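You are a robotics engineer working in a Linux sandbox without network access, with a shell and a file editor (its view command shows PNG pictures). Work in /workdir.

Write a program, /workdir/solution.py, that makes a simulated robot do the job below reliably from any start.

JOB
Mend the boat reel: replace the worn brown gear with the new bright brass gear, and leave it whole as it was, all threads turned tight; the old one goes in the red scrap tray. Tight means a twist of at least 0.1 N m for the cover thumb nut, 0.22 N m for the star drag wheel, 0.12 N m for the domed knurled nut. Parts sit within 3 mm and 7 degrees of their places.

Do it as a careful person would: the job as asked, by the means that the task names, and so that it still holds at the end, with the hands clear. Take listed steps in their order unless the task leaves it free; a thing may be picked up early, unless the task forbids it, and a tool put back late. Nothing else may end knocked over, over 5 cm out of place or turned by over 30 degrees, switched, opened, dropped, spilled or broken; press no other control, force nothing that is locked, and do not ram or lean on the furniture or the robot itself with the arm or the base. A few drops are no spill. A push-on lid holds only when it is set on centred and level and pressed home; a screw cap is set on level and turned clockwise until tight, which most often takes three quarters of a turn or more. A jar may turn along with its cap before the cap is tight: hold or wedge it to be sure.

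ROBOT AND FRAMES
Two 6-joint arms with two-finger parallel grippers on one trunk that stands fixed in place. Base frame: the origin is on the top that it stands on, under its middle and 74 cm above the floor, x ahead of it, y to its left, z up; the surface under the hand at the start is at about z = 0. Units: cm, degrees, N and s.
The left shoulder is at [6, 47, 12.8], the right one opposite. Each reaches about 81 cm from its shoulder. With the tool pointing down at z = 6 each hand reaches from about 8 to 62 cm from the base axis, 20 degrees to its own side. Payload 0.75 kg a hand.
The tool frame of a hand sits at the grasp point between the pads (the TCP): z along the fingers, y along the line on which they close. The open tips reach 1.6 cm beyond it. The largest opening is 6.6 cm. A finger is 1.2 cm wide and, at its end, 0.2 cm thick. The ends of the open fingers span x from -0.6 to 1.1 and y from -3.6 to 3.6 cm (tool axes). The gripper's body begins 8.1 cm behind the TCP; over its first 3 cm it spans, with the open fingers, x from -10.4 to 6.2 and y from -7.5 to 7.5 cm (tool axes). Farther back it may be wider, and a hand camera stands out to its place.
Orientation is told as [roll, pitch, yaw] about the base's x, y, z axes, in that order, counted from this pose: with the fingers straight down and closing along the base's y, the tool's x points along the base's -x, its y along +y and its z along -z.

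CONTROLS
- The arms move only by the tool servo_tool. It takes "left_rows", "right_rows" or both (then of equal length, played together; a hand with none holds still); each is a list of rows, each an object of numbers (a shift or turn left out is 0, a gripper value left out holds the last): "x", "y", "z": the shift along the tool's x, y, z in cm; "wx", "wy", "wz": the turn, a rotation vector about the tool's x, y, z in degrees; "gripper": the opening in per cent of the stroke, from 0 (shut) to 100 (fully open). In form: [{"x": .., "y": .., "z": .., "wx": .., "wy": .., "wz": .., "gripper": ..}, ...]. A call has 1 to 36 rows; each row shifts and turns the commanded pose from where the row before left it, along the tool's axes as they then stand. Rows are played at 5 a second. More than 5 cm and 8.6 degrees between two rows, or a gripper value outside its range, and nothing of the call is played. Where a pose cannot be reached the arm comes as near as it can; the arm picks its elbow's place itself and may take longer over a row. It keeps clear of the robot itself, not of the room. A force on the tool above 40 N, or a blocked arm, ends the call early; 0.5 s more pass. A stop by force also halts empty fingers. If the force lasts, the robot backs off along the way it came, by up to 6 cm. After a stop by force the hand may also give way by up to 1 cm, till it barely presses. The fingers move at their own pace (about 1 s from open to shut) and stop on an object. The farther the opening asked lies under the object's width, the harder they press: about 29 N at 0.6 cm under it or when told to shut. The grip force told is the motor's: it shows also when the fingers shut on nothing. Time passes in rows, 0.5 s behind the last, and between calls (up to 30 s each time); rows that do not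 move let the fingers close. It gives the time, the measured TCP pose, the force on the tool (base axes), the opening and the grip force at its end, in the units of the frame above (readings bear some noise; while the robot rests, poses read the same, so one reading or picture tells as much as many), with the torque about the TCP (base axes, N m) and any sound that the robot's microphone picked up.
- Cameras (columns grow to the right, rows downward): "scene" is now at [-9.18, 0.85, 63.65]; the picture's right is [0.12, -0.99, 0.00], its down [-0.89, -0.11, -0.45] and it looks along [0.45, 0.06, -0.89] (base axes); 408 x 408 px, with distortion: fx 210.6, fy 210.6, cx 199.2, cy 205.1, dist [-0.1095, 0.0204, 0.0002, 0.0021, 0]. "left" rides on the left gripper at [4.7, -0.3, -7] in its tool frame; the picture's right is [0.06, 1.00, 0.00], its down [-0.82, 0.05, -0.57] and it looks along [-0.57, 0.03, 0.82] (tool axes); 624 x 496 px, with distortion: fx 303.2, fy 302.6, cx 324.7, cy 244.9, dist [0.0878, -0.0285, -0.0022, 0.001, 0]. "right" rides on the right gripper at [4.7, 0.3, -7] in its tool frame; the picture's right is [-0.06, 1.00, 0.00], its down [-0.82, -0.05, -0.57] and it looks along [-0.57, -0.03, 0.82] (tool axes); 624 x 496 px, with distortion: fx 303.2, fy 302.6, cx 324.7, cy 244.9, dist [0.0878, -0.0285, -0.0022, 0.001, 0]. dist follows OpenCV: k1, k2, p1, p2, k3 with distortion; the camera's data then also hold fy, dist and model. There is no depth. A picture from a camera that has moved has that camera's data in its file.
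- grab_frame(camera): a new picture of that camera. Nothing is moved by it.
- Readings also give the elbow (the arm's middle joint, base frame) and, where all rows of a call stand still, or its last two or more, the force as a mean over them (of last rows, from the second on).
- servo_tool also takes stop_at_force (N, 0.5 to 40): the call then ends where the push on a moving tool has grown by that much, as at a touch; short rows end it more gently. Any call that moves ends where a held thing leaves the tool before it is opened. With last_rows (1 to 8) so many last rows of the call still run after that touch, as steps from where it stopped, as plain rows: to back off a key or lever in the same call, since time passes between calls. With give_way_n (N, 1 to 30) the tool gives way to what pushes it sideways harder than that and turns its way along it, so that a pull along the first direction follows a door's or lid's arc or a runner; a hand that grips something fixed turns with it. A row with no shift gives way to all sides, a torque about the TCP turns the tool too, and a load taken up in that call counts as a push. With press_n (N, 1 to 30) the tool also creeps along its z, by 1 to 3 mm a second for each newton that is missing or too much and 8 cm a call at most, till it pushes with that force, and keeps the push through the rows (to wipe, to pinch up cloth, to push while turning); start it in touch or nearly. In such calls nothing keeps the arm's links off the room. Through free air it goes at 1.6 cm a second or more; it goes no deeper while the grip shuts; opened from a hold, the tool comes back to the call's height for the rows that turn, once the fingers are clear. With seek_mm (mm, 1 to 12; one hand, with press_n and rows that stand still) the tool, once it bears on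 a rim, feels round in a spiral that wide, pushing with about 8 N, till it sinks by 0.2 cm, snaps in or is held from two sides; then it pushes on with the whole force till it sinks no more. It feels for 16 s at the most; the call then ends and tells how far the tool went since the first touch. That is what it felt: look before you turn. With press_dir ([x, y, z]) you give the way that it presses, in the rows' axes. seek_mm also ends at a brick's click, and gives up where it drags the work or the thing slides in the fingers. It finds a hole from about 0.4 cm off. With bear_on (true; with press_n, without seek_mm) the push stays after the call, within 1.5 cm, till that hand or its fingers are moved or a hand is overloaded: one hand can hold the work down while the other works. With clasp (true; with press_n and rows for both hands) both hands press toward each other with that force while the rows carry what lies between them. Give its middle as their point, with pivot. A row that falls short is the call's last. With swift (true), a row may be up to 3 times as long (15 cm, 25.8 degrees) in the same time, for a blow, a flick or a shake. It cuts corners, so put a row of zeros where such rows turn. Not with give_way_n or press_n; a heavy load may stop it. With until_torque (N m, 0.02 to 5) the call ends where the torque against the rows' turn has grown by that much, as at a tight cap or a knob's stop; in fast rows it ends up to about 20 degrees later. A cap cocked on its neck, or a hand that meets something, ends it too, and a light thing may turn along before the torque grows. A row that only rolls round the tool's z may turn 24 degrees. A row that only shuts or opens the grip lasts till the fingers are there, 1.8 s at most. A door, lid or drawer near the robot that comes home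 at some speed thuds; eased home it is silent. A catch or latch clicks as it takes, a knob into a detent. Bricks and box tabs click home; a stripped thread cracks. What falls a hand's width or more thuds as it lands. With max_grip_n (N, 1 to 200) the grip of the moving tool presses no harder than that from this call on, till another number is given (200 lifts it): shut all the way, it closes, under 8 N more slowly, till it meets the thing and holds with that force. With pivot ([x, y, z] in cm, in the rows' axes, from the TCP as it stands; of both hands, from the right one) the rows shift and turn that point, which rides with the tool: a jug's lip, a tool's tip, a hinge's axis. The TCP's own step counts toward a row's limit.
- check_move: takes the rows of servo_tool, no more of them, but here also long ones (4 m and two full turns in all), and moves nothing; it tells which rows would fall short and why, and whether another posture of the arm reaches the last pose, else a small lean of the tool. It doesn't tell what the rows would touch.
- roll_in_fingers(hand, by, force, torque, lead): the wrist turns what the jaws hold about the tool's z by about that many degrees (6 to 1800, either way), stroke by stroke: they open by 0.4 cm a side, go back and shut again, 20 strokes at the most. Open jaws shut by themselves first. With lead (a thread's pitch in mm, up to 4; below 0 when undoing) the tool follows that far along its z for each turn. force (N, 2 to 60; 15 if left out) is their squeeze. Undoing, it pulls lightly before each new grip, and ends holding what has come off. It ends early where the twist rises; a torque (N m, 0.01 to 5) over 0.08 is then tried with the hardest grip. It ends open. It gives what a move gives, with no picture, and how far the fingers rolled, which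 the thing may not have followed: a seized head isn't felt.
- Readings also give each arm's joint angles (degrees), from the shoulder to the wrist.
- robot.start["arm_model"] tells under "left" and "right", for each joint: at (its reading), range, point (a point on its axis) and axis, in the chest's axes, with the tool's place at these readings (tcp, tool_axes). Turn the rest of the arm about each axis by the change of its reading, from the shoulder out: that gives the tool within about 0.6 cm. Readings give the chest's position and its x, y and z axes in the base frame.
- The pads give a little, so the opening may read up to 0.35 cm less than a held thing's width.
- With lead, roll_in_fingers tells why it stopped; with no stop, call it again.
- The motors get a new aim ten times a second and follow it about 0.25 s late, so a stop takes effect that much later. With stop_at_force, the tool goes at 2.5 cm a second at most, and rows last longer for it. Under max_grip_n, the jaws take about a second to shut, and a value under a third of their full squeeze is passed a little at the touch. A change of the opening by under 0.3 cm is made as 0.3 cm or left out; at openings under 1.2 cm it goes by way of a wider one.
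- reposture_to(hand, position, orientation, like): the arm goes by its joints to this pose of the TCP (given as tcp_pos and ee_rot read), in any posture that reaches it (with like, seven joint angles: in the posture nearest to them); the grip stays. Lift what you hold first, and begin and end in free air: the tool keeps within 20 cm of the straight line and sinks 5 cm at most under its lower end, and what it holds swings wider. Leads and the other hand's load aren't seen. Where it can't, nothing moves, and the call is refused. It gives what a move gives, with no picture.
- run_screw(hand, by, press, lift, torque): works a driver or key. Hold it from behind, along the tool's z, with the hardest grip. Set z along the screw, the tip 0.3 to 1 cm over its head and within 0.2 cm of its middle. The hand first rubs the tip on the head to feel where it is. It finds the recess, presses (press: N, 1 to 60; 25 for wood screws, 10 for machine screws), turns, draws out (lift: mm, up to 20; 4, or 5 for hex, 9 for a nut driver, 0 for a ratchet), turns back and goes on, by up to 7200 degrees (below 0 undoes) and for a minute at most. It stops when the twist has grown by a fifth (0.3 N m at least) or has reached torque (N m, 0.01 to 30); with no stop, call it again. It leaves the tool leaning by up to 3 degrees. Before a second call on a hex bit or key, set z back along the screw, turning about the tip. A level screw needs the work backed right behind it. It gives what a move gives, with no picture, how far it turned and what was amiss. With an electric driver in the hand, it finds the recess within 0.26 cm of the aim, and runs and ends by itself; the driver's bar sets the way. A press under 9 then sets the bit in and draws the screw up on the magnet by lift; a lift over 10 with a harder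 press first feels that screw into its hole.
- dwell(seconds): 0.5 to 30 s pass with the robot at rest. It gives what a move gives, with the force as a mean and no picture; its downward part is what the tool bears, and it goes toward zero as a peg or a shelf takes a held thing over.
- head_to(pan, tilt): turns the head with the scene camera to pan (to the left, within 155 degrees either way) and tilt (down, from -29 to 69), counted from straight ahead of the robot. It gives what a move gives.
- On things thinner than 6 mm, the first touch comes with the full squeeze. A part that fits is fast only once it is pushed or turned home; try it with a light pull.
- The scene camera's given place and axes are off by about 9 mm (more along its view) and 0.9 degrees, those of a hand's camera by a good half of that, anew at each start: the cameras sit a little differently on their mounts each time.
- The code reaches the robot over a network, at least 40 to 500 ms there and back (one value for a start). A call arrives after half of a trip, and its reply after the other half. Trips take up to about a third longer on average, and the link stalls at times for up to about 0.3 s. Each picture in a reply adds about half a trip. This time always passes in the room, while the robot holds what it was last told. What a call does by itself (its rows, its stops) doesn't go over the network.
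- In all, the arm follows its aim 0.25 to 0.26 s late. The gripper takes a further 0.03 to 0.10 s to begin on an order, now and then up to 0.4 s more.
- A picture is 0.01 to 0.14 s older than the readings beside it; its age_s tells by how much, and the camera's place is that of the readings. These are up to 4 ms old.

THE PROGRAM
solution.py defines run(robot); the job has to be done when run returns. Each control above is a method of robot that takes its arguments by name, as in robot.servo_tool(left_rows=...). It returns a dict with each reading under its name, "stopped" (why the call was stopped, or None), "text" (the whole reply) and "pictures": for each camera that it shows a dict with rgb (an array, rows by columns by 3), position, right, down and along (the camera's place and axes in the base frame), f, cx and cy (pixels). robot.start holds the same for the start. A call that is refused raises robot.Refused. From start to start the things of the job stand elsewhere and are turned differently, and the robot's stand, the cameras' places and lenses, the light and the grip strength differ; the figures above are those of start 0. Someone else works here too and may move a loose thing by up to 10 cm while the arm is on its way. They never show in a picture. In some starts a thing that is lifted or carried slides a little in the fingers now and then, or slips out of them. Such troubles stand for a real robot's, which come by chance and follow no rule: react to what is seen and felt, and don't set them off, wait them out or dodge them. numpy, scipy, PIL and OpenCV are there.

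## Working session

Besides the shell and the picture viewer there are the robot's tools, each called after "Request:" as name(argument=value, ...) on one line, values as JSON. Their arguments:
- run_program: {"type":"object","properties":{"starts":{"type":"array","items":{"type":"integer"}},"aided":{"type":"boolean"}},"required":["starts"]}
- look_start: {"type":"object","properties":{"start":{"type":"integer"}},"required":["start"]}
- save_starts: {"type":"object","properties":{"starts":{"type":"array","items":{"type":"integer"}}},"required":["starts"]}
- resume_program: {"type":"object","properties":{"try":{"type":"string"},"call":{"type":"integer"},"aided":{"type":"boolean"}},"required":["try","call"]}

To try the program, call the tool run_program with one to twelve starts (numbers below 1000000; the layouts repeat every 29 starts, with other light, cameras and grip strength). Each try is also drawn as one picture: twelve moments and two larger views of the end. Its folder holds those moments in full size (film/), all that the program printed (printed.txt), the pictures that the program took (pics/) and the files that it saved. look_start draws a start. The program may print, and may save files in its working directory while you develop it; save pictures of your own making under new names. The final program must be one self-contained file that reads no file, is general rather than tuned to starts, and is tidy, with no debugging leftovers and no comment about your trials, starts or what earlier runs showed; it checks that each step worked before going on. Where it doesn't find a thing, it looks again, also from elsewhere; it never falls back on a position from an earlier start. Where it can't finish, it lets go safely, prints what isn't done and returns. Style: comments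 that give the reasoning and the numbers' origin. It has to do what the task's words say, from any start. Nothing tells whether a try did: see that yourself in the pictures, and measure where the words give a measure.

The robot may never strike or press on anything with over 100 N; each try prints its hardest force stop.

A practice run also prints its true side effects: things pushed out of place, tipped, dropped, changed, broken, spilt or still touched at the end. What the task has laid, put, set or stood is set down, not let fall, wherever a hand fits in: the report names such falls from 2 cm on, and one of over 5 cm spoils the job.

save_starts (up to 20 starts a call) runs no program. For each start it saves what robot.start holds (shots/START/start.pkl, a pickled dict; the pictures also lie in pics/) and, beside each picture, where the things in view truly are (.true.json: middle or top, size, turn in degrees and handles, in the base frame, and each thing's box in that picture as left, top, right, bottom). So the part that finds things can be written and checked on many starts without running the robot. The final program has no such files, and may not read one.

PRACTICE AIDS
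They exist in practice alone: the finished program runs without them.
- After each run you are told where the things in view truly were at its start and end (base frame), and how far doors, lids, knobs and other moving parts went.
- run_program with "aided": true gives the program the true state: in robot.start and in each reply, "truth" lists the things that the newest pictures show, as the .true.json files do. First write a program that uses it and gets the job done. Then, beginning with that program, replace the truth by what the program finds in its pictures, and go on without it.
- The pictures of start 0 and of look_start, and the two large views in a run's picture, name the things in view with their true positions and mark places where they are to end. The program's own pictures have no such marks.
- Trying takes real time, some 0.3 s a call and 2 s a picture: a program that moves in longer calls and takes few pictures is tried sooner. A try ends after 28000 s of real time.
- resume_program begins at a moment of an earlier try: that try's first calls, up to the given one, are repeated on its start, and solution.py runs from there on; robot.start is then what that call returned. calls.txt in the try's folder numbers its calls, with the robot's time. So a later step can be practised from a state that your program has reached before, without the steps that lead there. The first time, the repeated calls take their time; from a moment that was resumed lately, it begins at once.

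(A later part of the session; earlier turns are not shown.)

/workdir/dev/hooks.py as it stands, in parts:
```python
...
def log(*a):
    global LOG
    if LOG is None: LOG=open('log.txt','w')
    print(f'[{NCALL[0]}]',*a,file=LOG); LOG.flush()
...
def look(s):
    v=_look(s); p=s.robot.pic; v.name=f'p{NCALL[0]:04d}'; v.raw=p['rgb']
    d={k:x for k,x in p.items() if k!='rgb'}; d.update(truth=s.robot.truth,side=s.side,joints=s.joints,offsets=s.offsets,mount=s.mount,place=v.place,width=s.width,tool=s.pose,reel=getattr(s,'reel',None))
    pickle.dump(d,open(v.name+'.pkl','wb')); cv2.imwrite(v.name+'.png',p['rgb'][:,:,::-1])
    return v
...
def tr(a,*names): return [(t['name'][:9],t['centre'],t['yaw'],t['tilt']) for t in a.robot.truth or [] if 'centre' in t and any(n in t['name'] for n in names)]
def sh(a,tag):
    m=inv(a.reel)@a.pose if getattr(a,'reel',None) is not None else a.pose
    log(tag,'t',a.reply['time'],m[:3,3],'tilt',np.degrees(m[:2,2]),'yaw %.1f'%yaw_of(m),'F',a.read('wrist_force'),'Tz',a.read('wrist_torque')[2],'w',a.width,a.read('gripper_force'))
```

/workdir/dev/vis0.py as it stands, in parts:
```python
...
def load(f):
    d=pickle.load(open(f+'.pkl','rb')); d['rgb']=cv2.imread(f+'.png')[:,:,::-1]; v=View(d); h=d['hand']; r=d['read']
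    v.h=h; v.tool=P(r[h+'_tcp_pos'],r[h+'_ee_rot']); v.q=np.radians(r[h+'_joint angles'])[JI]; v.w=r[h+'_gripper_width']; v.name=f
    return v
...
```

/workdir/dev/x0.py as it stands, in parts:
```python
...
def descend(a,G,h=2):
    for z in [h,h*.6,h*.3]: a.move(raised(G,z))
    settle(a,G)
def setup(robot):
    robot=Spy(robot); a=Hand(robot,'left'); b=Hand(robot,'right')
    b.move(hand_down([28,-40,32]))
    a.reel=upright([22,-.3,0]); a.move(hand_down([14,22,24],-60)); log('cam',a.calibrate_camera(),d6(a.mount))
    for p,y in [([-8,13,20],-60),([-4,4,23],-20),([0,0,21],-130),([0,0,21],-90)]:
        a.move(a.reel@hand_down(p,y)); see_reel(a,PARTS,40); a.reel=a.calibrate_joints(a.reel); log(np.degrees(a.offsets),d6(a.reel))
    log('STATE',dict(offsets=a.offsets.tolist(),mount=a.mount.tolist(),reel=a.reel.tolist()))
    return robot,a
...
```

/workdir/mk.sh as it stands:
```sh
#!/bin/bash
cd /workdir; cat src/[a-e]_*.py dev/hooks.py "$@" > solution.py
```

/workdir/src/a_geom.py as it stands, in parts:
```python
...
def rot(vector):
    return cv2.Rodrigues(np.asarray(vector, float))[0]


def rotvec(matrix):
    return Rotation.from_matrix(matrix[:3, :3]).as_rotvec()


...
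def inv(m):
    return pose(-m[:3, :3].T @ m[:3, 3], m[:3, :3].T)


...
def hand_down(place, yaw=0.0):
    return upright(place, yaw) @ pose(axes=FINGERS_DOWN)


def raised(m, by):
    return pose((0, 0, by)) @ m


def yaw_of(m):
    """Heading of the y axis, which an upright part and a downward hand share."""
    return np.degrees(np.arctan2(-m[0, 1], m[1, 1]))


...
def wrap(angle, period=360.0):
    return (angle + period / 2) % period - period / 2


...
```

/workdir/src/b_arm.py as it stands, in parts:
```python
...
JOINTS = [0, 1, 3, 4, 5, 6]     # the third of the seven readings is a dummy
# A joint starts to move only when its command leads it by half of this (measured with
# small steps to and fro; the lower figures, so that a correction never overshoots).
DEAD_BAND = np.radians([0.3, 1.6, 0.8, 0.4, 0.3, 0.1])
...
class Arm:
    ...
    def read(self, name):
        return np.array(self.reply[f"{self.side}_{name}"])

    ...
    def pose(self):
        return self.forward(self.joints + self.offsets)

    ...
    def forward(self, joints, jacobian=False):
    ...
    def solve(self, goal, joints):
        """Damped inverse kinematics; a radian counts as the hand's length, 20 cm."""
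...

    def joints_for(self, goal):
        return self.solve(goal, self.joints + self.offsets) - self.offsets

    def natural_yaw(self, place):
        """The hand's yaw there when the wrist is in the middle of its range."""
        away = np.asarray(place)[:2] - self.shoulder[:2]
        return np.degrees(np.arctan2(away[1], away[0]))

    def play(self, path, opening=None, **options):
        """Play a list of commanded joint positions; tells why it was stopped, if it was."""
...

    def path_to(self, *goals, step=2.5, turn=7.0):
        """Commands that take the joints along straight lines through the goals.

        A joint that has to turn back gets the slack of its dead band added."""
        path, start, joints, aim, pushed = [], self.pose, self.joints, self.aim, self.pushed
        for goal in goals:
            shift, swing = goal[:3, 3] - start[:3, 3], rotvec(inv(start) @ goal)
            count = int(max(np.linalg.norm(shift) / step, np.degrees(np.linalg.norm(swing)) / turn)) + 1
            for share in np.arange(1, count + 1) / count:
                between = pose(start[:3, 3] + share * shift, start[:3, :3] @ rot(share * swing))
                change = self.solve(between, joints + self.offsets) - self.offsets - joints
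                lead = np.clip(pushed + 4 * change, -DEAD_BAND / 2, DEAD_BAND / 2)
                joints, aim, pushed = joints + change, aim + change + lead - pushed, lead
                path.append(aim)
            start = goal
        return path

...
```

```bash
cd /workdir && cat src/c_vision.py src/d_models.py src/e_eye.py
```

```text
# ----------------------------------------------------------------------------
# Seeing: outlines of simple solids are fitted to the edges in a picture
# ----------------------------------------------------------------------------

def circle(radius, middle=(0, 0), corners=32):
    angles = np.arange(corners) * 2 * np.pi / corners
    return np.c_[np.cos(angles), np.sin(angles)] * radius / np.cos(np.pi / corners) ** 0.5 + middle


def box(x0, x1, y0, y1):
    return np.array([[x0, y0], [x1, y0], [x1, y1], [x0, y1]], float)


class Solid:
    """A convex body between two level outlines, with sample points along its edges.

    `edges` names those worth looking for: b(ottom), t(op), s(ides). Small letters count
    where the edge is part of the silhouette, capitals also where it is a crease."""

    def __init__(self, stuff, z0, z1, low, high=None, edges="bts", per_side=1, per_upright=3, hole=None):
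        count = len(low)
        a = np.c_[low, np.full(count, z0)]
        b = np.c_[low if high is None else high, np.full(count, z1)]
        next_a, next_b = np.roll(a, -1, 0), np.roll(b, -1, 0)
        sides, up = unit(np.cross(next_a - a + next_b - b, b - a)), np.tile([0, 0, 1.0], (count, 1))
        self.stuff = stuff
        self.normals = np.vstack([sides, [0, 0, 1], [0, 0, -1]])
        self.reach = np.r_[(sides * a).sum(1), z1, -z0]
        rows = [np.zeros((0, 13))]     # point, direction, the two faces' normals, crease flag
        for key, p, q, one, other, n in (("b", a, next_a, sides, -up, per_side),
                                         ("t", b, next_b, sides, up, per_side),
                                         ("s", a, b, sides, np.roll(sides, 1, 0), per_upright)):
            if key in edges.lower():
                rows += [np.c_[p + t * (q - p), unit(q - p), one, other, np.full(count, key.upper() in edges)]
                         for t in (np.arange(n) + 0.5) / n]
        if hole is not None:
            p = np.c_[hole, np.full(len(hole), z1)]
            q, up = np.roll(p, -1, 0), np.tile([0, 0, 1.0], (len(p), 1))
            rows.append(np.c_[(p + q) / 2, unit(q - p), up, up, np.ones(len(p))])
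        self.samples = np.vstack(rows)

    def moved(self, m):
        new = object.__new__(Solid)
        new.stuff, new.normals = self.stuff, self.normals @ m[:3, :3].T
        new.reach = self.reach + new.normals @ m[:3, 3]
        turned = (self.samples[:, :12].reshape(-1, 3) @ m[:3, :3].T).reshape(-1, 12)
        new.samples = np.c_[turned[:, :3] + m[:3, 3], turned[:, 3:], self.samples[:, 12]]
        return new

    def entry(self, eye, rays, shrink=0.0):
        """How far along each ray the body begins (infinite for a miss)."""
        slope = rays @ self.normals.T
        at = (self.reach - shrink - self.normals @ eye) / np.where(np.abs(slope) < 1e-9, 1e-9, slope)
        enter, leave = np.where(slope < 0, at, -1e9).max(1), np.where(slope >= 0, at, 1e9).min(1)
        return np.where((enter < leave) & (leave > 0), enter, np.inf)


def placed(solids, m):
    return [solid.moved(m) for solid in solids]


class View:
    """One picture, with its lens and the channels in which edges are sought."""

    def __init__(self, picture):
        self.focal = np.array([picture["f"], picture.get("fy", picture["f"])])
        self.centre = np.array([picture["cx"], picture["cy"]])
        self.bend = np.array(picture.get("dist", np.zeros(5)), float)
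        self.told = pose(picture["position"], nearest_rotation(
            np.c_[picture["right"], picture["down"], picture["along"]]))
        self.rgb = cv2.GaussianBlur(np.asarray(picture["rgb"], np.float32), (0, 0), 0.7)
        self.size = np.array(self.rgb.shape[1::-1])
        r, g, b = self.rgb.transpose(2, 0, 1)
        # These two ratios ignore shadows; only the green bench has a negative redness.
        self.redness, self.yellowness = (r - g) / (r + g + 20), (g - b) / (g + b + 20)
        # Scaled so that a slope of 1 a pixel stands clear of the grain in every channel.
        self.channels = np.dstack([2.5 * np.sqrt(g + 10), 0.6 * (r - g), 0.25 * (g - b), 200 * self.redness])
        self.maps = None

    def pixel(self, points):
        depth = np.maximum(points[..., 2], 0.3)
        x, y = np.clip(points[..., 0] / depth, -1.5, 1.5), np.clip(points[..., 1] / depth, -1.3, 1.3)
        (k1, k2, p1, p2, _), r2 = self.bend, x * x + y * y
        gain = 1 + r2 * (k1 + k2 * r2)
        return self.centre + self.focal * np.stack([x * gain + 2 * p1 * x * y + p2 * (r2 + 2 * x * x),
                                                    y * gain + p1 * (r2 + 2 * y * y) + 2 * p2 * x * y], -1)

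    def ray(self, pixels):
        pixels = np.array(pixels, float)
        rays = np.concatenate([(pixels - self.centre) / self.focal, np.ones_like(pixels[..., :1])], -1)
        for _ in range(12):
            rays[..., :2] += (pixels - self.pixel(rays)) / self.focal
        return rays

    def shows(self, pixels, margin=4):
        return ((pixels > margin) & (pixels < self.size - 1 - margin)).all(-1)

    def slopes(self, pixels, normals, radius):
        """The channels' slopes across each edge point, at every half pixel within the radius."""
        steps = np.arange(-radius - 1.5, radius + 1.51, 0.5)
        across = pixels[:, None] + steps[:, None] * normals[:, None]
        along = (normals[:, ::-1] * [1, -1])[:, None]
        values = sum(lookup(self.channels, across + k * along) for k in (-1, 0, 1)) / 3
        return steps[2:-2], (values[:, 4:] - values[:, :-4]) / 2

    def edge_maps(self):
        """For eight directions: is there an edge of that direction within two pixels?"""
        if self.maps is None:
            dy, dx = np.gradient(cv2.GaussianBlur(self.channels, (0, 0), 1.0), axis=(0, 1))
            weight = np.float32([1, 1, 1, 0.3])
            xx, xy, yy = (dx * dx) @ weight, (dx * dy) @ weight, (dy * dy) @ weight
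            self.maps = []
            for angle in np.arange(8) * np.pi / 8:
                c, s = float(np.cos(angle)), float(np.sin(angle))
                along = np.abs(c * c * xx + 2 * c * s * xy + s * s * yy)
                edge = np.clip((np.sqrt(np.abs(xx + yy - along)) - 2 * np.sqrt(along)) / 1.5, 0, 1)
                self.maps.append(cv2.GaussianBlur(cv2.dilate(edge, np.ones((3, 3))), (0, 0), 1.5))
        return self.maps


def lookup(image, pixels):
    pixels = pixels.astype(np.float32)
    return cv2.remap(image, pixels[..., 0], pixels[..., 1], cv2.INTER_LINEAR, borderMode=cv2.BORDER_REPLICATE)


def best_peak(steps, strength, merit):
    """Place (to a fraction of a pixel) and height of each row's best local maximum."""
    peaks = np.zeros_like(strength)
    peaks[:, 1:-1] = (strength[:, 1:-1] >= strength[:, :-2]) & (strength[:, 1:-1] > strength[:, 2:])
    best, rows = np.clip((peaks * merit).argmax(1), 1, len(steps) - 2), np.arange(len(strength))
    a, b, c = (strength[rows, best + k] for k in (-1, 0, 1))
    return steps[best] + 0.25 * np.clip((a - c) / (a - 2 * b + c - 1e-6), -1, 1), b * peaks[rows, best]


class Outline:
    """The edge points of some solids that a camera can see; m takes them to its frame.

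    `screens` are other solids, in the camera's frame, that may hide them."""

    def __init__(self, view, m, solids, screens):
        self.view = view
        table = np.vstack([solid.samples for solid in solids])
        stuff = np.concatenate([np.full(len(solid.samples), solid.stuff) for solid in solids])
        eye, seen = inv(m)[:3, 3], apply(m, table[:, :3])
        rays = table[:, :3] - eye
        one, other = (table[:, 6:9] * rays).sum(1) < 0, (table[:, 9:12] * rays).sum(1) < 0
        rim = one != other
        use = np.flatnonzero((rim | one & (table[:, 12] > 0)) & view.shows(view.pixel(seen)) & (seen[:, 2] > 1))
        rays = rays[use]
        out = unit(np.cross(rays, table[use, 3:6]))
        out *= np.sign((out * (table[use, 6:9] + table[use, 9:12])).sum(1))[:, None]
        bodies = list(solids) + placed(screens, inv(m))
        # An edge with the same stuff just beyond it (2.5 pixels out) does not show.
        beside = rays + out * np.linalg.norm(rays, axis=1)[:, None] * 2.5 / view.focal[0]
        hits = np.array([body.entry(eye, beside) for body in bodies])
        backdrop = np.where(np.isfinite(hits.min(0)), np.array([b.stuff for b in bodies])[hits.argmin(0)], "")
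        keep = np.min([body.entry(eye, rays, 0.02) for body in bodies], 0) > 1
        keep &= ~rim[use] | (backdrop != stuff[use])
        self.index = use[keep]
        self.points, self.stuff = table[self.index, :3], stuff[self.index]
        self.along = unit(np.cross(rays[keep], out[keep]))

    def drawn(self, m):
        """Pixels and outward normals."""
        pixels = self.view.pixel(apply(m, self.points))
        along = unit(self.view.pixel(apply(m, self.points + 0.01 * self.along)) - pixels)
        return pixels, along[:, ::-1] * [1, -1]

    def matches(self, m, radius):
        """The nearest clear edge to each point, its normal and a weight."""
        pixels, normals = self.drawn(m)
        steps, slopes = self.view.slopes(pixels, normals, radius)
        # The cream stand differs from the bench by hue alone, and a shadow runs beside it.
        strength = np.where((self.stuff == "cream")[:, None], np.maximum(-slopes[..., 3], 0),
                            np.linalg.norm(slopes[..., :3], axis=2))
        merit = np.minimum(strength, 6) * np.exp(-(steps / radius) ** 2)
        shift, height = best_peak(steps, strength, merit)
        return pixels + shift[:, None] * normals, normals, np.clip(height - 0.6, 0, 1)


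def slide(view, m, solids, screens, radius):
    """Slide the outline over the picture; gives the pose that fits best and its score."""
    pixels, normals = Outline(view, m, solids, screens).drawn(m)
    if len(pixels) < 12:
        return m, 0.0
    maps = [np.pad(edge_map, radius) for edge_map in view.edge_maps()]
    kinds = np.round(np.arctan2(normals[:, 0], -normals[:, 1]) * 8 / np.pi).astype(int) % 8
    span = 2 * radius + 1
    score = sum(maps[k][y:y + span, x:x + span] for (x, y), k in zip(np.round(pixels).astype(int), kinds))
    y, x = np.unravel_index(score.argmax(), score.shape)
    before, after = unit(view.ray(pixels.mean(0) + np.array([[0, 0], [x - radius, y - radius]])))
    return pose(axes=rot(np.cross(before, after))) @ m, score.max() / (len(pixels) + 10)


class Fit:
    """Refines the pose m of some solids in the camera's frame, by robust least squares.

    `expected` is the pose known beforehand, `doubt` its spread along and about the solids'
    own axes (cm, degrees). `quality` is the share of the outline that lies on an edge."""

    def __init__(self, view, m, solids, screens, expected, doubt, radii=(7, 5, 3, 2, 2)):
        prior = np.diag(np.r_[doubt[:3], np.radians(doubt[3:])] ** -2.0)
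        self.m, self.quality, self.firmness = m, 0.0, prior
        for radius in radii:
            self.outline = outline = Outline(view, m, solids, screens)
            if len(outline.points) < 12:
                self.quality = 0.0
                return
            targets, normals, weight = outline.matches(m, radius)
            for _ in range(4):
                pixels = view.pixel(apply(m, outline.points))
                miss = ((pixels - targets) * normals).sum(1)
                jac = 1e4 * np.stack([((view.pixel(apply(m @ from_six(1e-4 * axis), outline.points)) - pixels)
                                       * normals).sum(1) for axis in np.eye(6)], 1)
                # Neighbouring points share their errors, so each counts a quarter.
                trust = 0.25 * weight / (1 + (miss / (0.35 * radius)) ** 2) ** 2
                self.firmness = jac.T @ (trust[:, None] * jac) + prior
                pull = jac.T @ (trust * miss) + prior @ to_six(inv(expected) @ m)
                m = m @ from_six(-np.linalg.solve(self.firmness, pull))
            self.good = (weight > 0.3) & (np.abs(miss) < 1.2)
            self.m, self.quality = m, float(self.good.mean())


# The straight edges of a finger's silhouette, in the tool's frame with y counted from the
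# jaw (triangulated from pictures at several openings): ends, and the stretch that is used.
FINGER_EDGES = [((1.94, 2.159, -3.25), (1.0, 0.126, 1.35), np.linspace(0.2, 0.94, 16)),
                ((0.945, -0.053, 1.35), (0.045, -0.053, 1.35), np.linspace(0.2, 0.8, 5)),
                ((0.045, -0.055, 1.35), (-1.98, 0.516, -4.25), np.linspace(0.05, 0.85, 20))]


def finger_solids(opening):
    """The fingers and their carriers, a little oversize, for what they hide."""
    solids = []
    for side in (1, -1):
        def cut(x0, x1, y0, y1):
            return box(x0, x1, *sorted([side * (opening / 2 + y0), side * (opening / 2 + y1)]))
        solids += [Solid("black", -4.25, 1.45, cut(-2.2, 2.2, 0.42, 2.7), cut(-0.05, 1.1, -0.12, 0.25), ""),
                   Solid("black", -6.3, -4.15, cut(-2.6, 3.1, 0.45, 4), cut(-2.2, 2.8, 0.45, 4), "")]
    return solids


def finger_outline(view, mount, opening):
    """Points of both fingers' edges in the camera's frame, and their outward normals."""
    points = np.vstack([np.add(a, t[:, None] * np.subtract(b, a)) for a, b, t in FINGER_EDGES])
    along = np.vstack([np.tile(unit(np.subtract(b, a)), (len(t), 1)) for a, b, t in FINGER_EDGES])
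    points, mirror = points + [0, opening / 2, 0], np.array([1, -1, 1])
    points, along = np.vstack([points * mirror, points]), np.vstack([along * mirror, -along])
    seen = apply(inv(mount), points)
    along = unit(view.pixel(apply(inv(mount), points + 0.01 * along)) - view.pixel(seen))
    return seen, along[:, ::-1] * [1, -1]


def find_mount(views, openings, mount):
    """The camera's true pose on the hand, from the black fingers at several openings."""
    ticks = np.arange(-1.8, 1.81, 0.2)     # over three times the stated error of the mount
    grid = np.stack(np.meshgrid(ticks, ticks, ticks), -1).reshape(-1, 3)
    for shifts, gap in ((grid, 9), (grid / 5, 3)):
        score = 0
        for view, opening in zip(views, openings):
            points, normals = finger_outline(view, mount, opening)
            pixels = view.pixel(points - (shifts @ mount[:3, :3])[:, None])
            light = np.log(cv2.GaussianBlur(view.rgb.max(2), (0, 0), gap / 2.5) + 20)
            score += (lookup(light, pixels + gap * normals) - lookup(light, pixels - gap * normals)).sum(1)
        mount = pose(shifts[score.argmax()]) @ mount
    for radius in (8, 4, 3):
        found = []
        for view, opening in zip(views, openings):
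            points, normals = finger_outline(view, mount, opening)
            pixels = view.pixel(points)
            steps, slopes = view.slopes(pixels, normals, radius)
            rise = slopes[..., 0] * lookup(view.channels[..., 0], pixels[:, None] + steps[:, None] * normals[:, None])
            shift, height = best_peak(steps, rise, rise)
            found.append((pixels + shift[:, None] * normals, normals, (height > 15) & view.shows(pixels, 6)))

        def misses(x):     # the camera's pose, then the error of each opening (0.5 mm or so)
            parts = [((view.pixel(finger_outline(view, mount @ from_six(x[:6]), opening + slack)[0]) - targets)
                      * normals).sum(1)[usable]
                     for view, opening, slack, (targets, normals, usable) in zip(views, openings, x[6:], found)]
            return np.concatenate(parts + [np.repeat(x[6:], 40) * 4])

        best = least_squares(misses, np.zeros(6 + len(views)), loss="cauchy", f_scale=radius / 5)
        mount = mount @ from_six(best.x[:6])
    return mount, float(np.mean(np.abs(best.fun) < 1))


def stand_solids():
    return [Solid("cream", 0, 1.15, box(-6.22, 9.29, -4.34, 9.36), edges="bt", per_side=20),
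            Solid("cream", 1.15, 8.2, box(5.5, 8.41, 0.92, 4.1), edges="ts", per_side=6, per_upright=6),
            Solid("steel", 1.15, 7.94, circle(4.85, (0, 2.51), 16), edges=""),
            Solid("maroon", 7.94, 8.4, circle(4.94, (0, 2.51), 96), edges="bt")]
def nut_solids(): return [Solid("steel",0,1.4,circle(1.0),hole=circle(.29,corners=10))]
def dome_solids(): return [Solid("gold",0,1.26,circle(1.02))]
def handle_solids():
    S=[Solid("steel",.24,.52,box(-.59,.59,-5.84,5.84),edges="bt",per_side=24)]
    for y in(5.14,-5.14): S+=[Solid("black",1.08,2.81,circle(.79,(0,y)),circle(1.05,(0,y))),Solid("black",2.81,3.3,circle(1.05,(0,y)),circle(.85,(0,y)),"ts")]
    return S
def star_solids():
    arm=Solid("gold",.1,.86,np.array([[.7,-.56],[2.88,-.28],[2.88,.28],[.7,.56]]),edges="bt",per_side=6)
    return [arm.moved(upright(yaw=72*k-90)) for k in range(5)]
def cover_solids(): return [Solid("maroon",0,2.2,np.array([[-2.3,0],[-1.6,-1.7],[0,-2.3],[1.6,-1.7],[2.3,0],[2.9,4.9],[-2.9,4.9]]),edges="")]
PARTS=dict(dome=(dome_solids(),pose([0,0,14.5])),handle=(handle_solids(),pose([0,0,13.9])),star=(star_solids(),pose([0,0,12.7])),cover=(cover_solids(),pose([0,0,8.4])),nut0=(nut_solids(),pose([-2.1,4.13,10.6])),nut1=(nut_solids(),pose([2.1,4.13,10.6])))
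class Hand(Arm):
    """An arm with its camera."""

    def __init__(self, robot, side):
        super().__init__(robot, side)
        self.mount = None
        self.sightings = []

    def look(self):
        view = View(self.robot.grab_frame(camera=self.side)["pictures"][self.side])
        if self.mount is None:
            self.mount = inv(self.pose) @ view.told
        view.place = self.pose @ self.mount
        view.fingers = placed(finger_solids(self.width), inv(self.mount))
        return view

    def calibrate_camera(self):
        views, openings = [], []
        for opening in (1.6, 3.2, 4.8, STROKE):
            self.grip(opening)
            views.append(self.look())
            openings.append(self.width)
        self.mount, quality = find_mount(views, openings, self.mount)
        return quality

    def calibrate_joints(self, reel):
        """Joint offsets (and the reel's place) that explain all sightings of the level reel."""
        def misses(x):
            parts = [x[:6] / np.radians(1.5)]
            for joints, m, firmness in self.sightings:
                miss = to_six(inv(upright([x[6], x[7], 0], x[8])) @ self.forward(joints + x[:6]) @ self.mount @ m)
                # What offsets cannot explain (play, sag) comes to 0.7 mm and 0.15 degrees.
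                spread = np.linalg.inv(firmness) + np.diag(np.r_[[0.07] * 3, np.radians([0.15] * 3)] ** 2)
                parts.append(np.linalg.solve(np.linalg.cholesky(spread), miss))
            return np.concatenate(parts)
        x = least_squares(misses, np.r_[self.offsets, reel[:2, 3], yaw_of(reel)], loss="soft_l1", f_scale=2).x
        self.offsets = x[:6]
        return upright([x[6], x[7], 0], x[8])
```

```bash
cd /workdir && cat dev/hooks.py dev/x0.py dev/x1.py; ls runs/011_start3; cat runs/011_start3/log.txt | cut -c1-400
```

```text
import pickle, time
np.set_printoptions(precision=2,suppress=True,linewidth=200)
LOG=None; NPIC=[0]; NCALL=[0]
def log(*a):
    global LOG
    if LOG is None: LOG=open('log.txt','w')
    print(f'[{NCALL[0]}]',*a,file=LOG); LOG.flush()
def d6(M): return np.r_[M[:3,3],np.degrees(rotvec(M))]
def err6(a,G): return np.r_[a.pose[:3,3]-G[:3,3],np.degrees(rotvec(a.pose@inv(G)))]
def extra(r): return ' | '.join(l for l in r['text'].split('\n') if not l.startswith(('left_','right_','time','chest','head','left joints','right joints','taken')))
class Spy:
    def __init__(s,r): s.r=r; s.start=r.start; s.Refused=r.Refused; s.truth=r.start.get('truth'); s.pic=None
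    def __getattr__(s,n):
        def f(**k):
            r=getattr(s.r,n)(**k); NCALL[0]+=1
            if n=='grab_frame': s.truth=r.get('truth'); s.pic=r['pictures'][k['camera']]
            e=extra(r)
            if e: log('   >>',n,{a:b for a,b in k.items() if 'rows' not in a},e)
            return r
        return f
_look=Hand.look
def look(s):
    v=_look(s); p=s.robot.pic; v.name=f'p{NCALL[0]:04d}'; v.raw=p['rgb']
    d={k:x for k,x in p.items() if k!='rgb'}; d.update(truth=s.robot.truth,side=s.side,joints=s.joints,offsets=s.offsets,mount=s.mount,place=v.place,width=s.width,tool=s.pose,reel=getattr(s,'reel',None))
    pickle.dump(d,open(v.name+'.pkl','wb')); cv2.imwrite(v.name+'.png',p['rgb'][:,:,::-1])
    return v
Hand.look=look
def tr(a,*names): return [(t['name'][:9],t['centre'],t['yaw'],t['tilt']) for t in a.robot.truth or [] if 'centre' in t and any(n in t['name'] for n in names)]
def sh(a,tag):
    m=inv(a.reel)@a.pose if getattr(a,'reel',None) is not None else a.pose
    log(tag,'t',a.reply['time'],m[:3,3],'tilt',np.degrees(m[:2,2]),'yaw %.1f'%yaw_of(m),'F',a.read('wrist_force'),'Tz',a.read('wrist_torque')[2],'w',a.width,a.read('gripper_force'))
def see_reel(a,on,R=15):
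    v=a.look(); S=stand_solids()+[s for k in on for s in placed(*PARTS[k])]; m0=inv(v.place)@a.reel
    f=Fit(v,slide(v,m0,S,v.fingers,R)[0],S,v.fingers,m0,np.array([2,2,2,4,4,4]))
    log('reel',v.name,round(f.quality,2),d6(inv(m0@pose([0,0,14]))@f.m@pose([0,0,14]))); a.sightings.append((a.joints,f.m,f.firmness)); a.reel=v.place@f.m
def settle(a,G,tol=.07,n=6):
    for i in range(n):
        a.move(G); e=err6(a,G)
        if np.hypot(*e[:2])<tol and abs(e[2])<2*tol: break
    log('settle',i,e)
def descend(a,G,h=2):
    for z in [h,h*.6,h*.3]: a.move(raised(G,z))
    settle(a,G)
def setup(robot):
    robot=Spy(robot); a=Hand(robot,'left'); b=Hand(robot,'right')
    b.move(hand_down([28,-40,32]))
    a.reel=upright([22,-.3,0]); a.move(hand_down([14,22,24],-60)); log('cam',a.calibrate_camera(),d6(a.mount))
    for p,y in [([-8,13,20],-60),([-4,4,23],-20),([0,0,21],-130),([0,0,21],-90)]:
        a.move(a.reel@hand_down(p,y)); see_reel(a,PARTS,40); a.reel=a.calibrate_joints(a.reel); log(np.degrees(a.offsets),d6(a.reel))
    log('STATE',dict(offsets=a.offsets.tolist(),mount=a.mount.tolist(),reel=a.reel.tolist()))
    return robot,a
def roll(a,**k):
    a.take(a.robot.roll_in_fingers(hand=a.side,**k)); a.forget_aim(); sh(a,f'roll {k}')
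def run(robot):
    robot,a=setup(robot)
    a.grip(3.2); a.move(a.reel@hand_down([0,0,19],-90)); see_reel(a,PARTS)
    G=a.reel@hand_down([0,0,16.25],-90); descend(a,G); sh(a,'at dome'); a.look()
    a.grip(0); sh(a,'grip'); a.look(); log(tr(a,'dome','handle','star'))
    for by in [-90,-180,-360,-360,-360]:
        roll(a,by=by,lead=-1,force=25); a.look(); log(tr(a,'dome','handle','star'))
        if a.read('gripper_force')>5: break
    a.move(raised(a.pose,3)); sh(a,'up'); a.look(); log(tr(a,'dome','handle','star'))
calls.txt
film
film.png
log.txt
p0004.pkl
p0004.png
p0006.pkl
p0006.png
p0008.pkl
p0008.png
p0010.pkl
p0010.png
p0012.pkl
p0012.png
p0014.pkl
p0014.png
p0016.pkl
p0016.png
p0018.pkl
p0018.png
p0021.pkl
p0021.png
p0027.pkl
p0027.png
p0029.pkl
p0029.png
p0031.pkl
p0031.png
p0033.pkl
p0033.png
p0035.pkl
p0035.png
p0037.pkl
p0037.png
pics
printed.txt
solution.py
[10] cam 0.9889624724061811 [  5.45  -0.18  -7.7  -28.54 -26.5   82.96]
[12] reel p0012 0.88 [-0.3  -0.62  0.16  0.3  -1.44 -3.28]
[12] [ 0.    0.04  0.03  1.45  0.01 -0.01] [21.1  -1.03  0.    0.    0.   -3.15]
[14] reel p0014 0.89 [ 0.36  0.38 -0.1   0.34 -0.02  0.03]
[14] [-0.   -0.76  1.07  1.52 -0.47  2.31] [21.54 -0.34  0.    0.    0.   -0.81]
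[16] reel p0016 0.9 [ 0.01 -0.    0.12 -0.31  0.09 -0.15]
[16] [ 0.   -0.42  0.65  1.46 -0.3   2.32] [21.6  -0.44  0.    0.    0.   -0.88]
[18] reel p0018 0.93 [ 0.    0.04  0.03 -0.   -0.01 -0.08]
[18] [ 0.   -0.4   0.64  1.46 -0.31  2.38] [21.61 -0.44  0.    0.    0.   -0.85]
[18] STATE {'offsets': [1.321491499022373e-08, -0.007031106937715002, 0.011216821194614016, 0.02549408740431055, -0.0053468134971168015, 0.041502554504312714], 'mount': [[0.07093759559698552, -0.8121811109955578, -0.5790765929244072, 5.445880702798928], [0.9974803114465259, 0.05721189230437579, 0.041950299826044646, -0.18101353010578494], [-0.0009411734489377894, -0.580593353665863, 0.814193141626
[21] reel p0021 0.93 [-0.    0.01  0.02 -0.01 -0.03  0.08]
[26] settle 1 [-0.03  0.03 -0.1   0.02 -0.03  0.13]
[26] at dome t 29.2 [-0.03  0.03 16.15] tilt [0.03 0.02] yaw -89.9 F [  3.6 -13.8   5.5] Tz -0.02 w 3.16 0.1
[28] grip t 30.3 [-0.02  0.03 16.13] tilt [0.03 0.02] yaw -89.9 F [-0.5  2.4  1. ] Tz 0.02 w 1.97 31.5
[29] [('twin knob', [22.0, -0.3, 15.6], -90.0, 0), ('star drag', [22.0, -0.5, 13.2], -90.0, 0), ('domed knu', [22.0, -0.3, 15.3], -90.0, 0)]
[30]    >> roll_in_fingers {'hand': 'left', 'by': -90, 'lead': -1, 'force': 25} fingers rolled: -90.0 | strokes: 2
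[30] roll {'by': -90, 'lead': -1, 'force': 25} t 37.7 [-0.06  0.01 16.15] tilt [ 0.03 -0.08] yaw 0.0 F [-1.7  2.5 -2.9] Tz -0.02 w 3.18 0.2
[31] [('twin knob', [22.0, -0.3, 15.6], -90.0, 0), ('star drag', [22.0, -0.5, 13.2], -90.0, 0), ('domed knu', [22.0, -0.3, 15.3], 0.0, 0)]
[32]    >> roll_in_fingers {'hand': 'left', 'by': -180, 'lead': -1, 'force': 25} stopped: the force on the tool changed by as much as was asked; the commanded pose is now the measured one | fingers rolled: -60.0 | strokes: 1
[32] roll {'by': -180, 'lead': -1, 'force': 25} t 76.1 [-0.01  0.34 21.17] tilt [ 0.49 -0.14] yaw 103.8 F [-5.  15.4 -8.8] Tz -0.01 w 6.6 0.1
[33] [('twin knob', [22.0, -0.3, 15.6], -90.0, 0), ('star drag', [22.0, -0.5, 13.2], -90.0, 0), ('domed knu', [22.0, -0.3, 15.3], 59.0, 0)]
[34]    >> roll_in_fingers {'hand': 'left', 'by': -360, 'lead': -1, 'force': 25} fingers rolled: 0.0 | strokes: 0 | stopped: the jaws are shut, and hold nothing
[34] roll {'by': -360, 'lead': -1, 'force': 25} t 79.9 [ 0.03  0.32 21.38] tilt [ 0.51 -0.24] yaw 103.9 F [-1.6  7.8 -3.7] Tz -0.06 w 0.0 21.3
[35] [('twin knob', [22.0, -0.3, 15.6], -90.0, 0), ('star drag', [22.0, -0.5, 13.2], -90.0, 0), ('domed knu', [22.0, -0.3, 15.3], 59.0, 0)]
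[36] up t 81.0 [ 0.11  0.15 24.38] tilt [ 0.72 -0.49] yaw 103.9 F [ -7.2  23.4 -12.5] Tz 0.0 w 0.0 21.4
[37] [('twin knob', [22.0, -0.3, 15.6], -90.0, 0), ('star drag', [22.0, -0.5, 13.2], -90.0, 0), ('domed knu', [22.0, -0.3, 15.3], 59.0, 0)]
```

```bash
cd /workdir && cat dev/mont.py dev/crop.py; cat runs/011_start3/calls.txt | tail -12 | cut -c1-250; python3 dev/mont.py m.png 3 0.8 runs/011_start3/p00{18,21,27,29,31,33}.png; python3 - <<'E'
import pickle
d=pickle.load(open('/workdir/runs/011_start3/p0027.pkl','rb'))
for t in d['truth']: print(t)
E
```

```text
import sys,cv2,numpy as np
# usage: mont.py out cols scale files...
out,cols,sc=sys.argv[1],int(sys.argv[2]),float(sys.argv[3]); fs=sys.argv[4:]
ims=[]
for f in fs:
    im=cv2.imread(f); im=cv2.resize(im,None,fx=sc,fy=sc,interpolation=cv2.INTER_AREA if sc<1 else cv2.INTER_CUBIC)
    cv2.putText(im,f.split('/')[-1][:-4],(4,im.shape[0]-6),0,0.45,(0,255,255),1); ims.append(im)
h=max(i.shape[0] for i in ims); w=max(i.shape[1] for i in ims)
rows=(len(ims)+cols-1)//cols
M=np.zeros((rows*h,cols*w,3),np.uint8)
for k,im in enumerate(ims): M[k//cols*h:k//cols*h+im.shape[0],k%cols*w:k%cols*w+im.shape[1]]=im
cv2.imwrite(out,M)
import sys,cv2,numpy as np
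# crop.py out scale  file,x0,y0,x1,y1 ...
out,sc=sys.argv[1],float(sys.argv[2]); ims=[]
for a in sys.argv[3:]:
    f,*b=a.split(','); x0,y0,x1,y1=map(int,b)
    im=cv2.resize(cv2.imread(f)[y0:y1,x0:x1],None,fx=sc,fy=sc,interpolation=cv2.INTER_CUBIC)
    st=20 if sc>=2.5 else 50
    for x in range((x0//st+1)*st,x1,st): X=int((x-x0+.5)*sc); cv2.line(im,(X,0),(X,8),(255,0,255)); cv2.putText(im,str(x),(X-10,20),0,0.35,(255,0,255),1)
    for y in range((y0//st+1)*st,y1,st): Y=int((y-y0+.5)*sc); cv2.line(im,(0,Y),(8,Y),(255,0,255)); cv2.putText(im,str(y),(10,Y+4),0,0.35,(255,0,255),1)
    ims.append(im)
h=max(i.shape[0] for i in ims)
cv2.imwrite(out,np.hstack([np.pad(i,((0,h-i.shape[0]),(0,4),(0,0))) for i in ims]))
26 29.2 s servo_tool
27 29.3 s grab_frame
28 30.3 s servo_tool
29 30.4 s grab_frame
30 37.7 s roll_in_fingers
31 37.7 s grab_frame
32 76.1 s roll_in_fingers
33 76.2 s grab_frame
34 79.9 s roll_in_fingers
35 80.0 s grab_frame
36 81.0 s servo_tool
37 81.1 s grab_frame
{'name': 'bright brass gear', 'centre': [20.4, -16.9, 1.6], 'size': [3.8, 3.8, 1.5], 'yaw': -31.0, 'tilt': 0, 'foot_top_z': [0.8, 2.3]}
{'name': 'gear case cover', 'centre': [22.0, 1.0, 9.9], 'size': [7.2, 5.8, 3.0], 'yaw': -90.0, 'tilt': 0, 'foot_top_z': [8.4, 11.4]}
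{'name': 'twin knob handle', 'centre': [22.0, -0.3, 15.6], 'size': [12.3, 2.1, 3.3], 'yaw': -90.0, 'tilt': 0, 'foot_top_z': [13.9, 17.2]}
{'name': 'cover thumb nut', 'centre': [24.1, 3.8, 11.3], 'size': [2.0, 2.0, 1.4], 'yaw': -90.0, 'tilt': 0, 'foot_top_z': [10.6, 12.0]}
{'name': 'cover thumb nut', 'centre': [19.9, 3.8, 11.3], 'size': [2.0, 2.0, 1.4], 'yaw': -90.0, 'tilt': 0, 'foot_top_z': [10.6, 12.0]}
{'name': 'star drag wheel', 'centre': [22.0, -0.5, 13.2], 'size': [5.4, 5.6, 1.0], 'yaw': -90.0, 'tilt': 0, 'foot_top_z': [12.7, 13.7]}
{'name': 'domed knurled nut', 'centre': [22.0, -0.3, 15.3], 'size': [2.1, 2.1, 1.6], 'yaw': -90.0, 'tilt': 0, 'foot_top_z': [14.5, 16.0]}
{'name': 'red scrap tray', 'top': [21.3, 18.0, 0.4], 'size': [11.0, 9.0], 'yaw': -90.0}
{'name': 'red scrap tray', 'centre': [21.3, 18.0, 1.1], 'size': [12.0, 10.0, 2.2], 'yaw': -90.0, 'tilt': 0, 'foot_top_z': [0.0, 2.2]}
{'name': 'yellow parts board', 'centre': [22.9, -22.3, 0.9], 'size': [25.0, 20.8, 1.8], 'yaw': -91.0, 'tilt': 0, 'foot_top_z': [0.0, 1.8]}
{'name': 'leaflet', 'centre': [53.4, 1.3, 13.3], 'size': [42.0, 19.3, 26.5], 'yaw': -92.0, 'tilt': 0, 'foot_top_z': [0.0, 26.5]}
{'name': 'clutch hood', 'centre': [20.3, 38.5, 1.7], 'size': [3.8, 3.8, 1.9], 'yaw': -90.0, 'tilt': 0, 'foot_top_z': [0.8, 2.7]}
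{'name': 'surf reel spool', 'centre': [30.8, 38.8, 3.0], 'size': [6.1, 6.1, 4.4], 'yaw': -90.0, 'tilt': 0, 'foot_top_z': [0.8, 5.2]}
```

View /workdir/m.png

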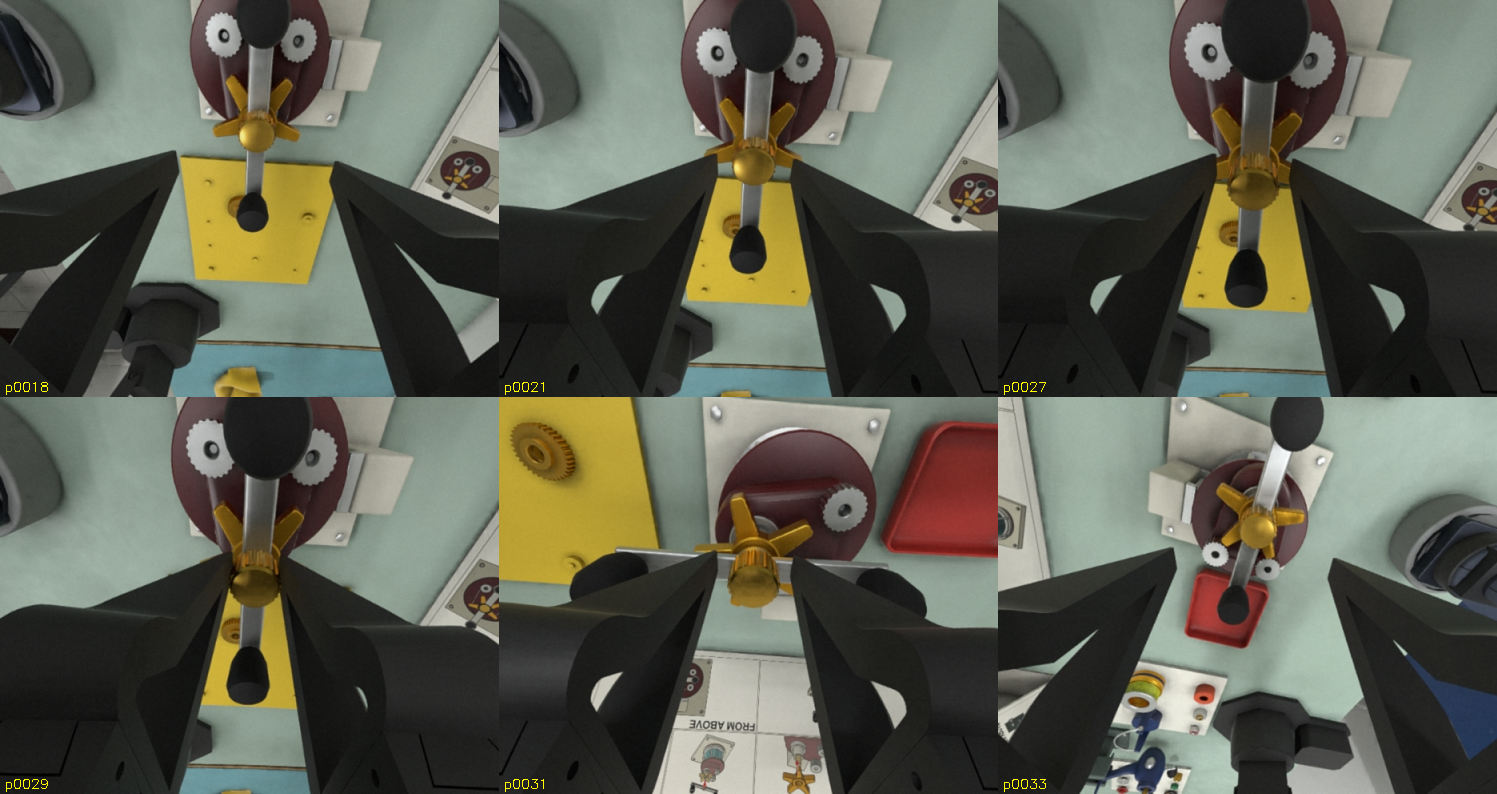

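View /workdir/start0/pics/000_scene.png

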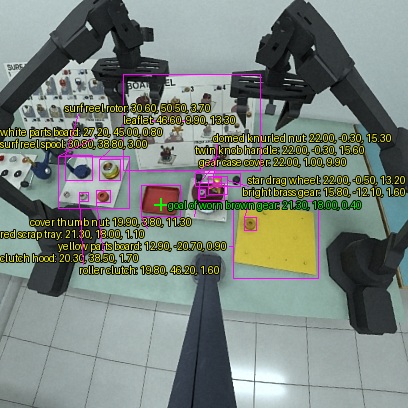

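```bash
cd /workdir && python3 - <<'E'
import pickle,numpy as np
s=pickle.load(open('shots/3/start.pkl','rb'))
for k,v in s['arm_model']['left'].items(): print(k,v)
print(s.keys())
E
cat runs/011_start3/printed.txt
python3 - <<'E'
import re
p='/workdir/src/b_arm.py'; s=open(p).read()
i=s.index('    def path_to(')
s=s[:i]+'''    def path_to(self, *goals, step=2.5, turn=5.0):
        """Commands that take the joints along straight lines through the goals.

        A joint that has to turn back gets the slack of its dead band added."""
        path, joints, aim, pushed = [], self.joints, self.aim, self.pushed
        for goal in goals:
            # The wrist goes the way round that its range allows, and big rolls come first.
            spin = wrap(self.joints_for(goal)[5], 2 * np.pi) - joints[5]
            stops = []
            if abs(spin) > np.radians(30):
                count = int(abs(spin) / np.radians(23)) + 1
                stops = [joints + WRIST * spin * k / count for k in range(1, count + 1)]
            at = stops[-1] if stops else joints
            start = self.forward(at + self.offsets)
            shift, swing = goal[:3, 3] - start[:3, 3], rotvec(inv(start) @ goal)
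            count = int(max(np.linalg.norm(shift) / step, np.degrees(np.linalg.norm(swing)) / turn)) + 1
            for share in np.arange(1, count + 1) / count:
                between = pose(start[:3, 3] + share * shift, start[:3, :3] @ rot(share * swing))
                at = self.solve(between, at + self.offsets) - self.offsets
                stops.append(at)
            for stop in stops:
                lead = np.clip(pushed + 4 * (stop - joints), -DEAD_BAND / 2, DEAD_BAND / 2)
                joints, aim, pushed = stop, aim + stop - joints + lead - pushed, lead
                path.append(aim)
        return path

    def move(self, *goals, step=2.5, **options):
        return self.play(self.path_to(*goals, step=step), **options)

    def spin(self, degrees, step=23.0, **options):
        """Turn the wrist joint alone (positive screws down); friction locks all the others."""
        count = int(abs(degrees) / step) + 1
        return self.play([self.aim + WRIST * np.radians(degrees) * k / count for k in range(1, count + 1)], **options)

    def grip(self, opening, **options):
        return self.play([self.aim], opening, **options)


'''
s=s.replace('''    def joints_for(self, goal):
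        return self.solve(goal, self.joints + self.offsets) - self.offsets
''','''    def joints_for(self, goal):
        """Start from the first posture, swung toward the goal, so that the elbow stays up."""
        seed, here = self.zero.copy(), self.forward(self.zero)
        seed[0] += self.axes[0, 2] * np.radians(self.natural_yaw(goal[:3, 3]) - self.natural_yaw(here[:3, 3]))
        seed[5] += np.radians(wrap(yaw_of(self.forward(seed)) - yaw_of(goal)))
        return self.solve(goal, seed) - self.offsets
''')
s=s.replace('''# A joint starts''','''WRIST = np.eye(6)[5]
# A joint starts''')
open(p,'w').write(s)
E
cat > dev/x2.py <<'E'
def wrist(a): return np.degrees(a.joints[5])
def unscrew(a,name,at,opening,maxn=12):
    G=a.reel@hand_down(at); G=hand_down(G[:3,3],a.natural_yaw(G[:3,3])-160)
    a.grip(opening); a.move(raised(G,4)); descend(a,G); sh(a,'at '+name); a.look()
    for k in range(maxn):
        a.grip(0,max_grip_n=200); sh(a,'grip')
        for h in range(2):
            a.spin(-160); sh(a,f'spun {160*(2*k+h+1)} wrist {wrist(a):.0f}')
            z0=a.pose[2,3]; aim,pu=a.aim.copy(),a.pushed.copy()
            a.move(raised(a.pose,.3)); sh(a,'pull'); a.look(); log(tr(a,name))
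            if a.pose[2,3]-z0>.15:
                a.move(raised(a.pose,.4)); sh(a,'pull2'); a.look(); log(tr(a,name))
                if a.pose[2,3]-z0>.45: return True
            a.play([aim]); a.pushed=pu
        a.grip(opening); a.spin(160-wrist(a)); sh(a,'back')
def run(robot):
    robot,a=setup(robot)
    unscrew(a,'dome',[0,0,16.25],3.2)
    a.move(raised(a.pose,1)); a.look(); a.move(raised(a.pose,2)); sh(a,'up'); a.look(); log(tr(a,'dome','handle','star'))
E
./mk.sh dev/x0.py dev/x2.py
```

```text
at [49.6, 6.7, 0.01, 63.07, 0.0, 110.88, 49.49]
range [[-175.0, 175.0], [-104.0, 70.0], [0.0, 0.0], [2.0, 178.0], [-175.0, 175.0], [-105.0, 126.0], [-175.0, 175.0]]
point [[6.0, 47.0, -4.8], [6.0, 47.0, 0.0], [6.0, 47.0, 0.0], [12.1, 39.83, 29.1], [24.26, 25.54, 36.02], [30.34, 18.4, 39.48], [30.27, 18.48, 29.01]]
axis [[0.0, 0.0, -1.0], [0.7616, 0.6481, 0.0], [0.0, 0.0, 0.0], [0.7616, 0.6481, 0.0], [-0.6081, 0.7146, -0.3459], [0.7615, 0.6481, 0.0], [0.0072, -0.0085, 0.9999]]
slides [False, False, False, False, False, False, False]
tcp [30.21, 18.57, 19.51]
tool_axes [[-1.0, 0.0012, 0.0064], [0.0012, 1.0, 0.0085], [-0.0064, 0.0085, -0.9999]]
dict_keys(['stopped', 'text', 'time', 'left_tcp_pos', 'left_ee_rot', 'left_wrist_force', 'left_wrist_torque', 'left_gripper_width', 'left_gripper_force', 'left_joint angles', 'left_elbow', 'right_tcp_pos', 'right_ee_rot', 'right_wrist_force', 'right_wrist_torque', 'right_gripper_width', 'right_gripper_force', 'right_joint angles', 'right_elbow', 'chest position', 'chest axes', 'head pan, tilt', 'pictures', 'arm_model'])
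```

Request:
run_program(starts=[3], aided=true)

```text
start 3: the program ran to its end; ended at 48 s after 50 calls; force stops 0; side effects: none; picture: runs/012_start3/film.png
truly, at the start (base frame, cm): bright brass gear middle [20.4, -16.9, 1.6], turned -31.0 degrees; gear case cover middle [22.0, 1.0, 9.9], turned -90.0 degrees; twin knob handle middle [22.0, -0.3, 15.6], turned -90.0 degrees; cover thumb nut middle [24.1, 3.8, 11.3], turned -90.0 degrees; cover thumb nut middle [19.9, 3.8, 11.3], turned -90.0 degrees; star drag wheel middle [22.0, -0.5, 13.2], turned -90.0 degrees; domed knurled nut middle [22.0, -0.3, 15.3], turned -90.0 degrees; red scrap tray top [21.3, 18.0, 0.4], turned -90.0 degrees; red scrap tray middle [21.3, 18.0, 1.1], turned -90.0 degrees; yellow parts board middle [22.9, -22.3, 0.9], turned -91.0 degrees; surf reel spool middle [30.8, 38.8, 3.0], turned -90.0 degrees; leaflet middle [53.4, 1.3, 13.3], turned -92.0 degrees; clutch hood middle [20.3, 38.5, 1.7], turned -90.0 degrees; white parts board middle [27.2, 45.0, 0.8], turned -90.0 degrees; roller clutch middle [19.8, 46.2, 1.6], turned -90.0 degrees; surf reel rotor middle [30.6, 50.5, 3.7], turned -90.0 degrees
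truly, at the end (base frame, cm): bright brass gear middle [20.4, -16.9, 1.6], turned -31.0 degrees; gear case cover middle [22.0, 1.0, 9.9], turned -90.0 degrees; white spacer sleeve middle [22.0, -0.3, 11.5], turned -90.0 degrees; twin knob handle middle [22.0, -0.3, 15.5], turned -90.0 degrees; cover thumb nut middle [24.1, 3.8, 11.3], turned -90.0 degrees; cover thumb nut middle [19.9, 3.8, 11.3], turned -90.0 degrees; star drag wheel middle [22.0, -0.5, 13.2], turned -90.0 degrees; domed knurled nut middle [22.0, -0.3, 15.3], turned -106.0 degrees; red scrap tray top [21.3, 18.0, 0.4], turned -90.0 degrees; red scrap tray middle [21.3, 18.0, 1.1], turned -90.0 degrees; yellow parts board middle [22.9, -22.3, 0.9], turned -91.0 degrees; leaflet middle [53.4, 1.3, 13.3], turned -92.0 degrees; clutch hood middle [20.3, 38.5, 1.7], turned -90.0 degrees; surf reel spool middle [30.8, 38.8, 3.0], turned -90.0 degrees
```

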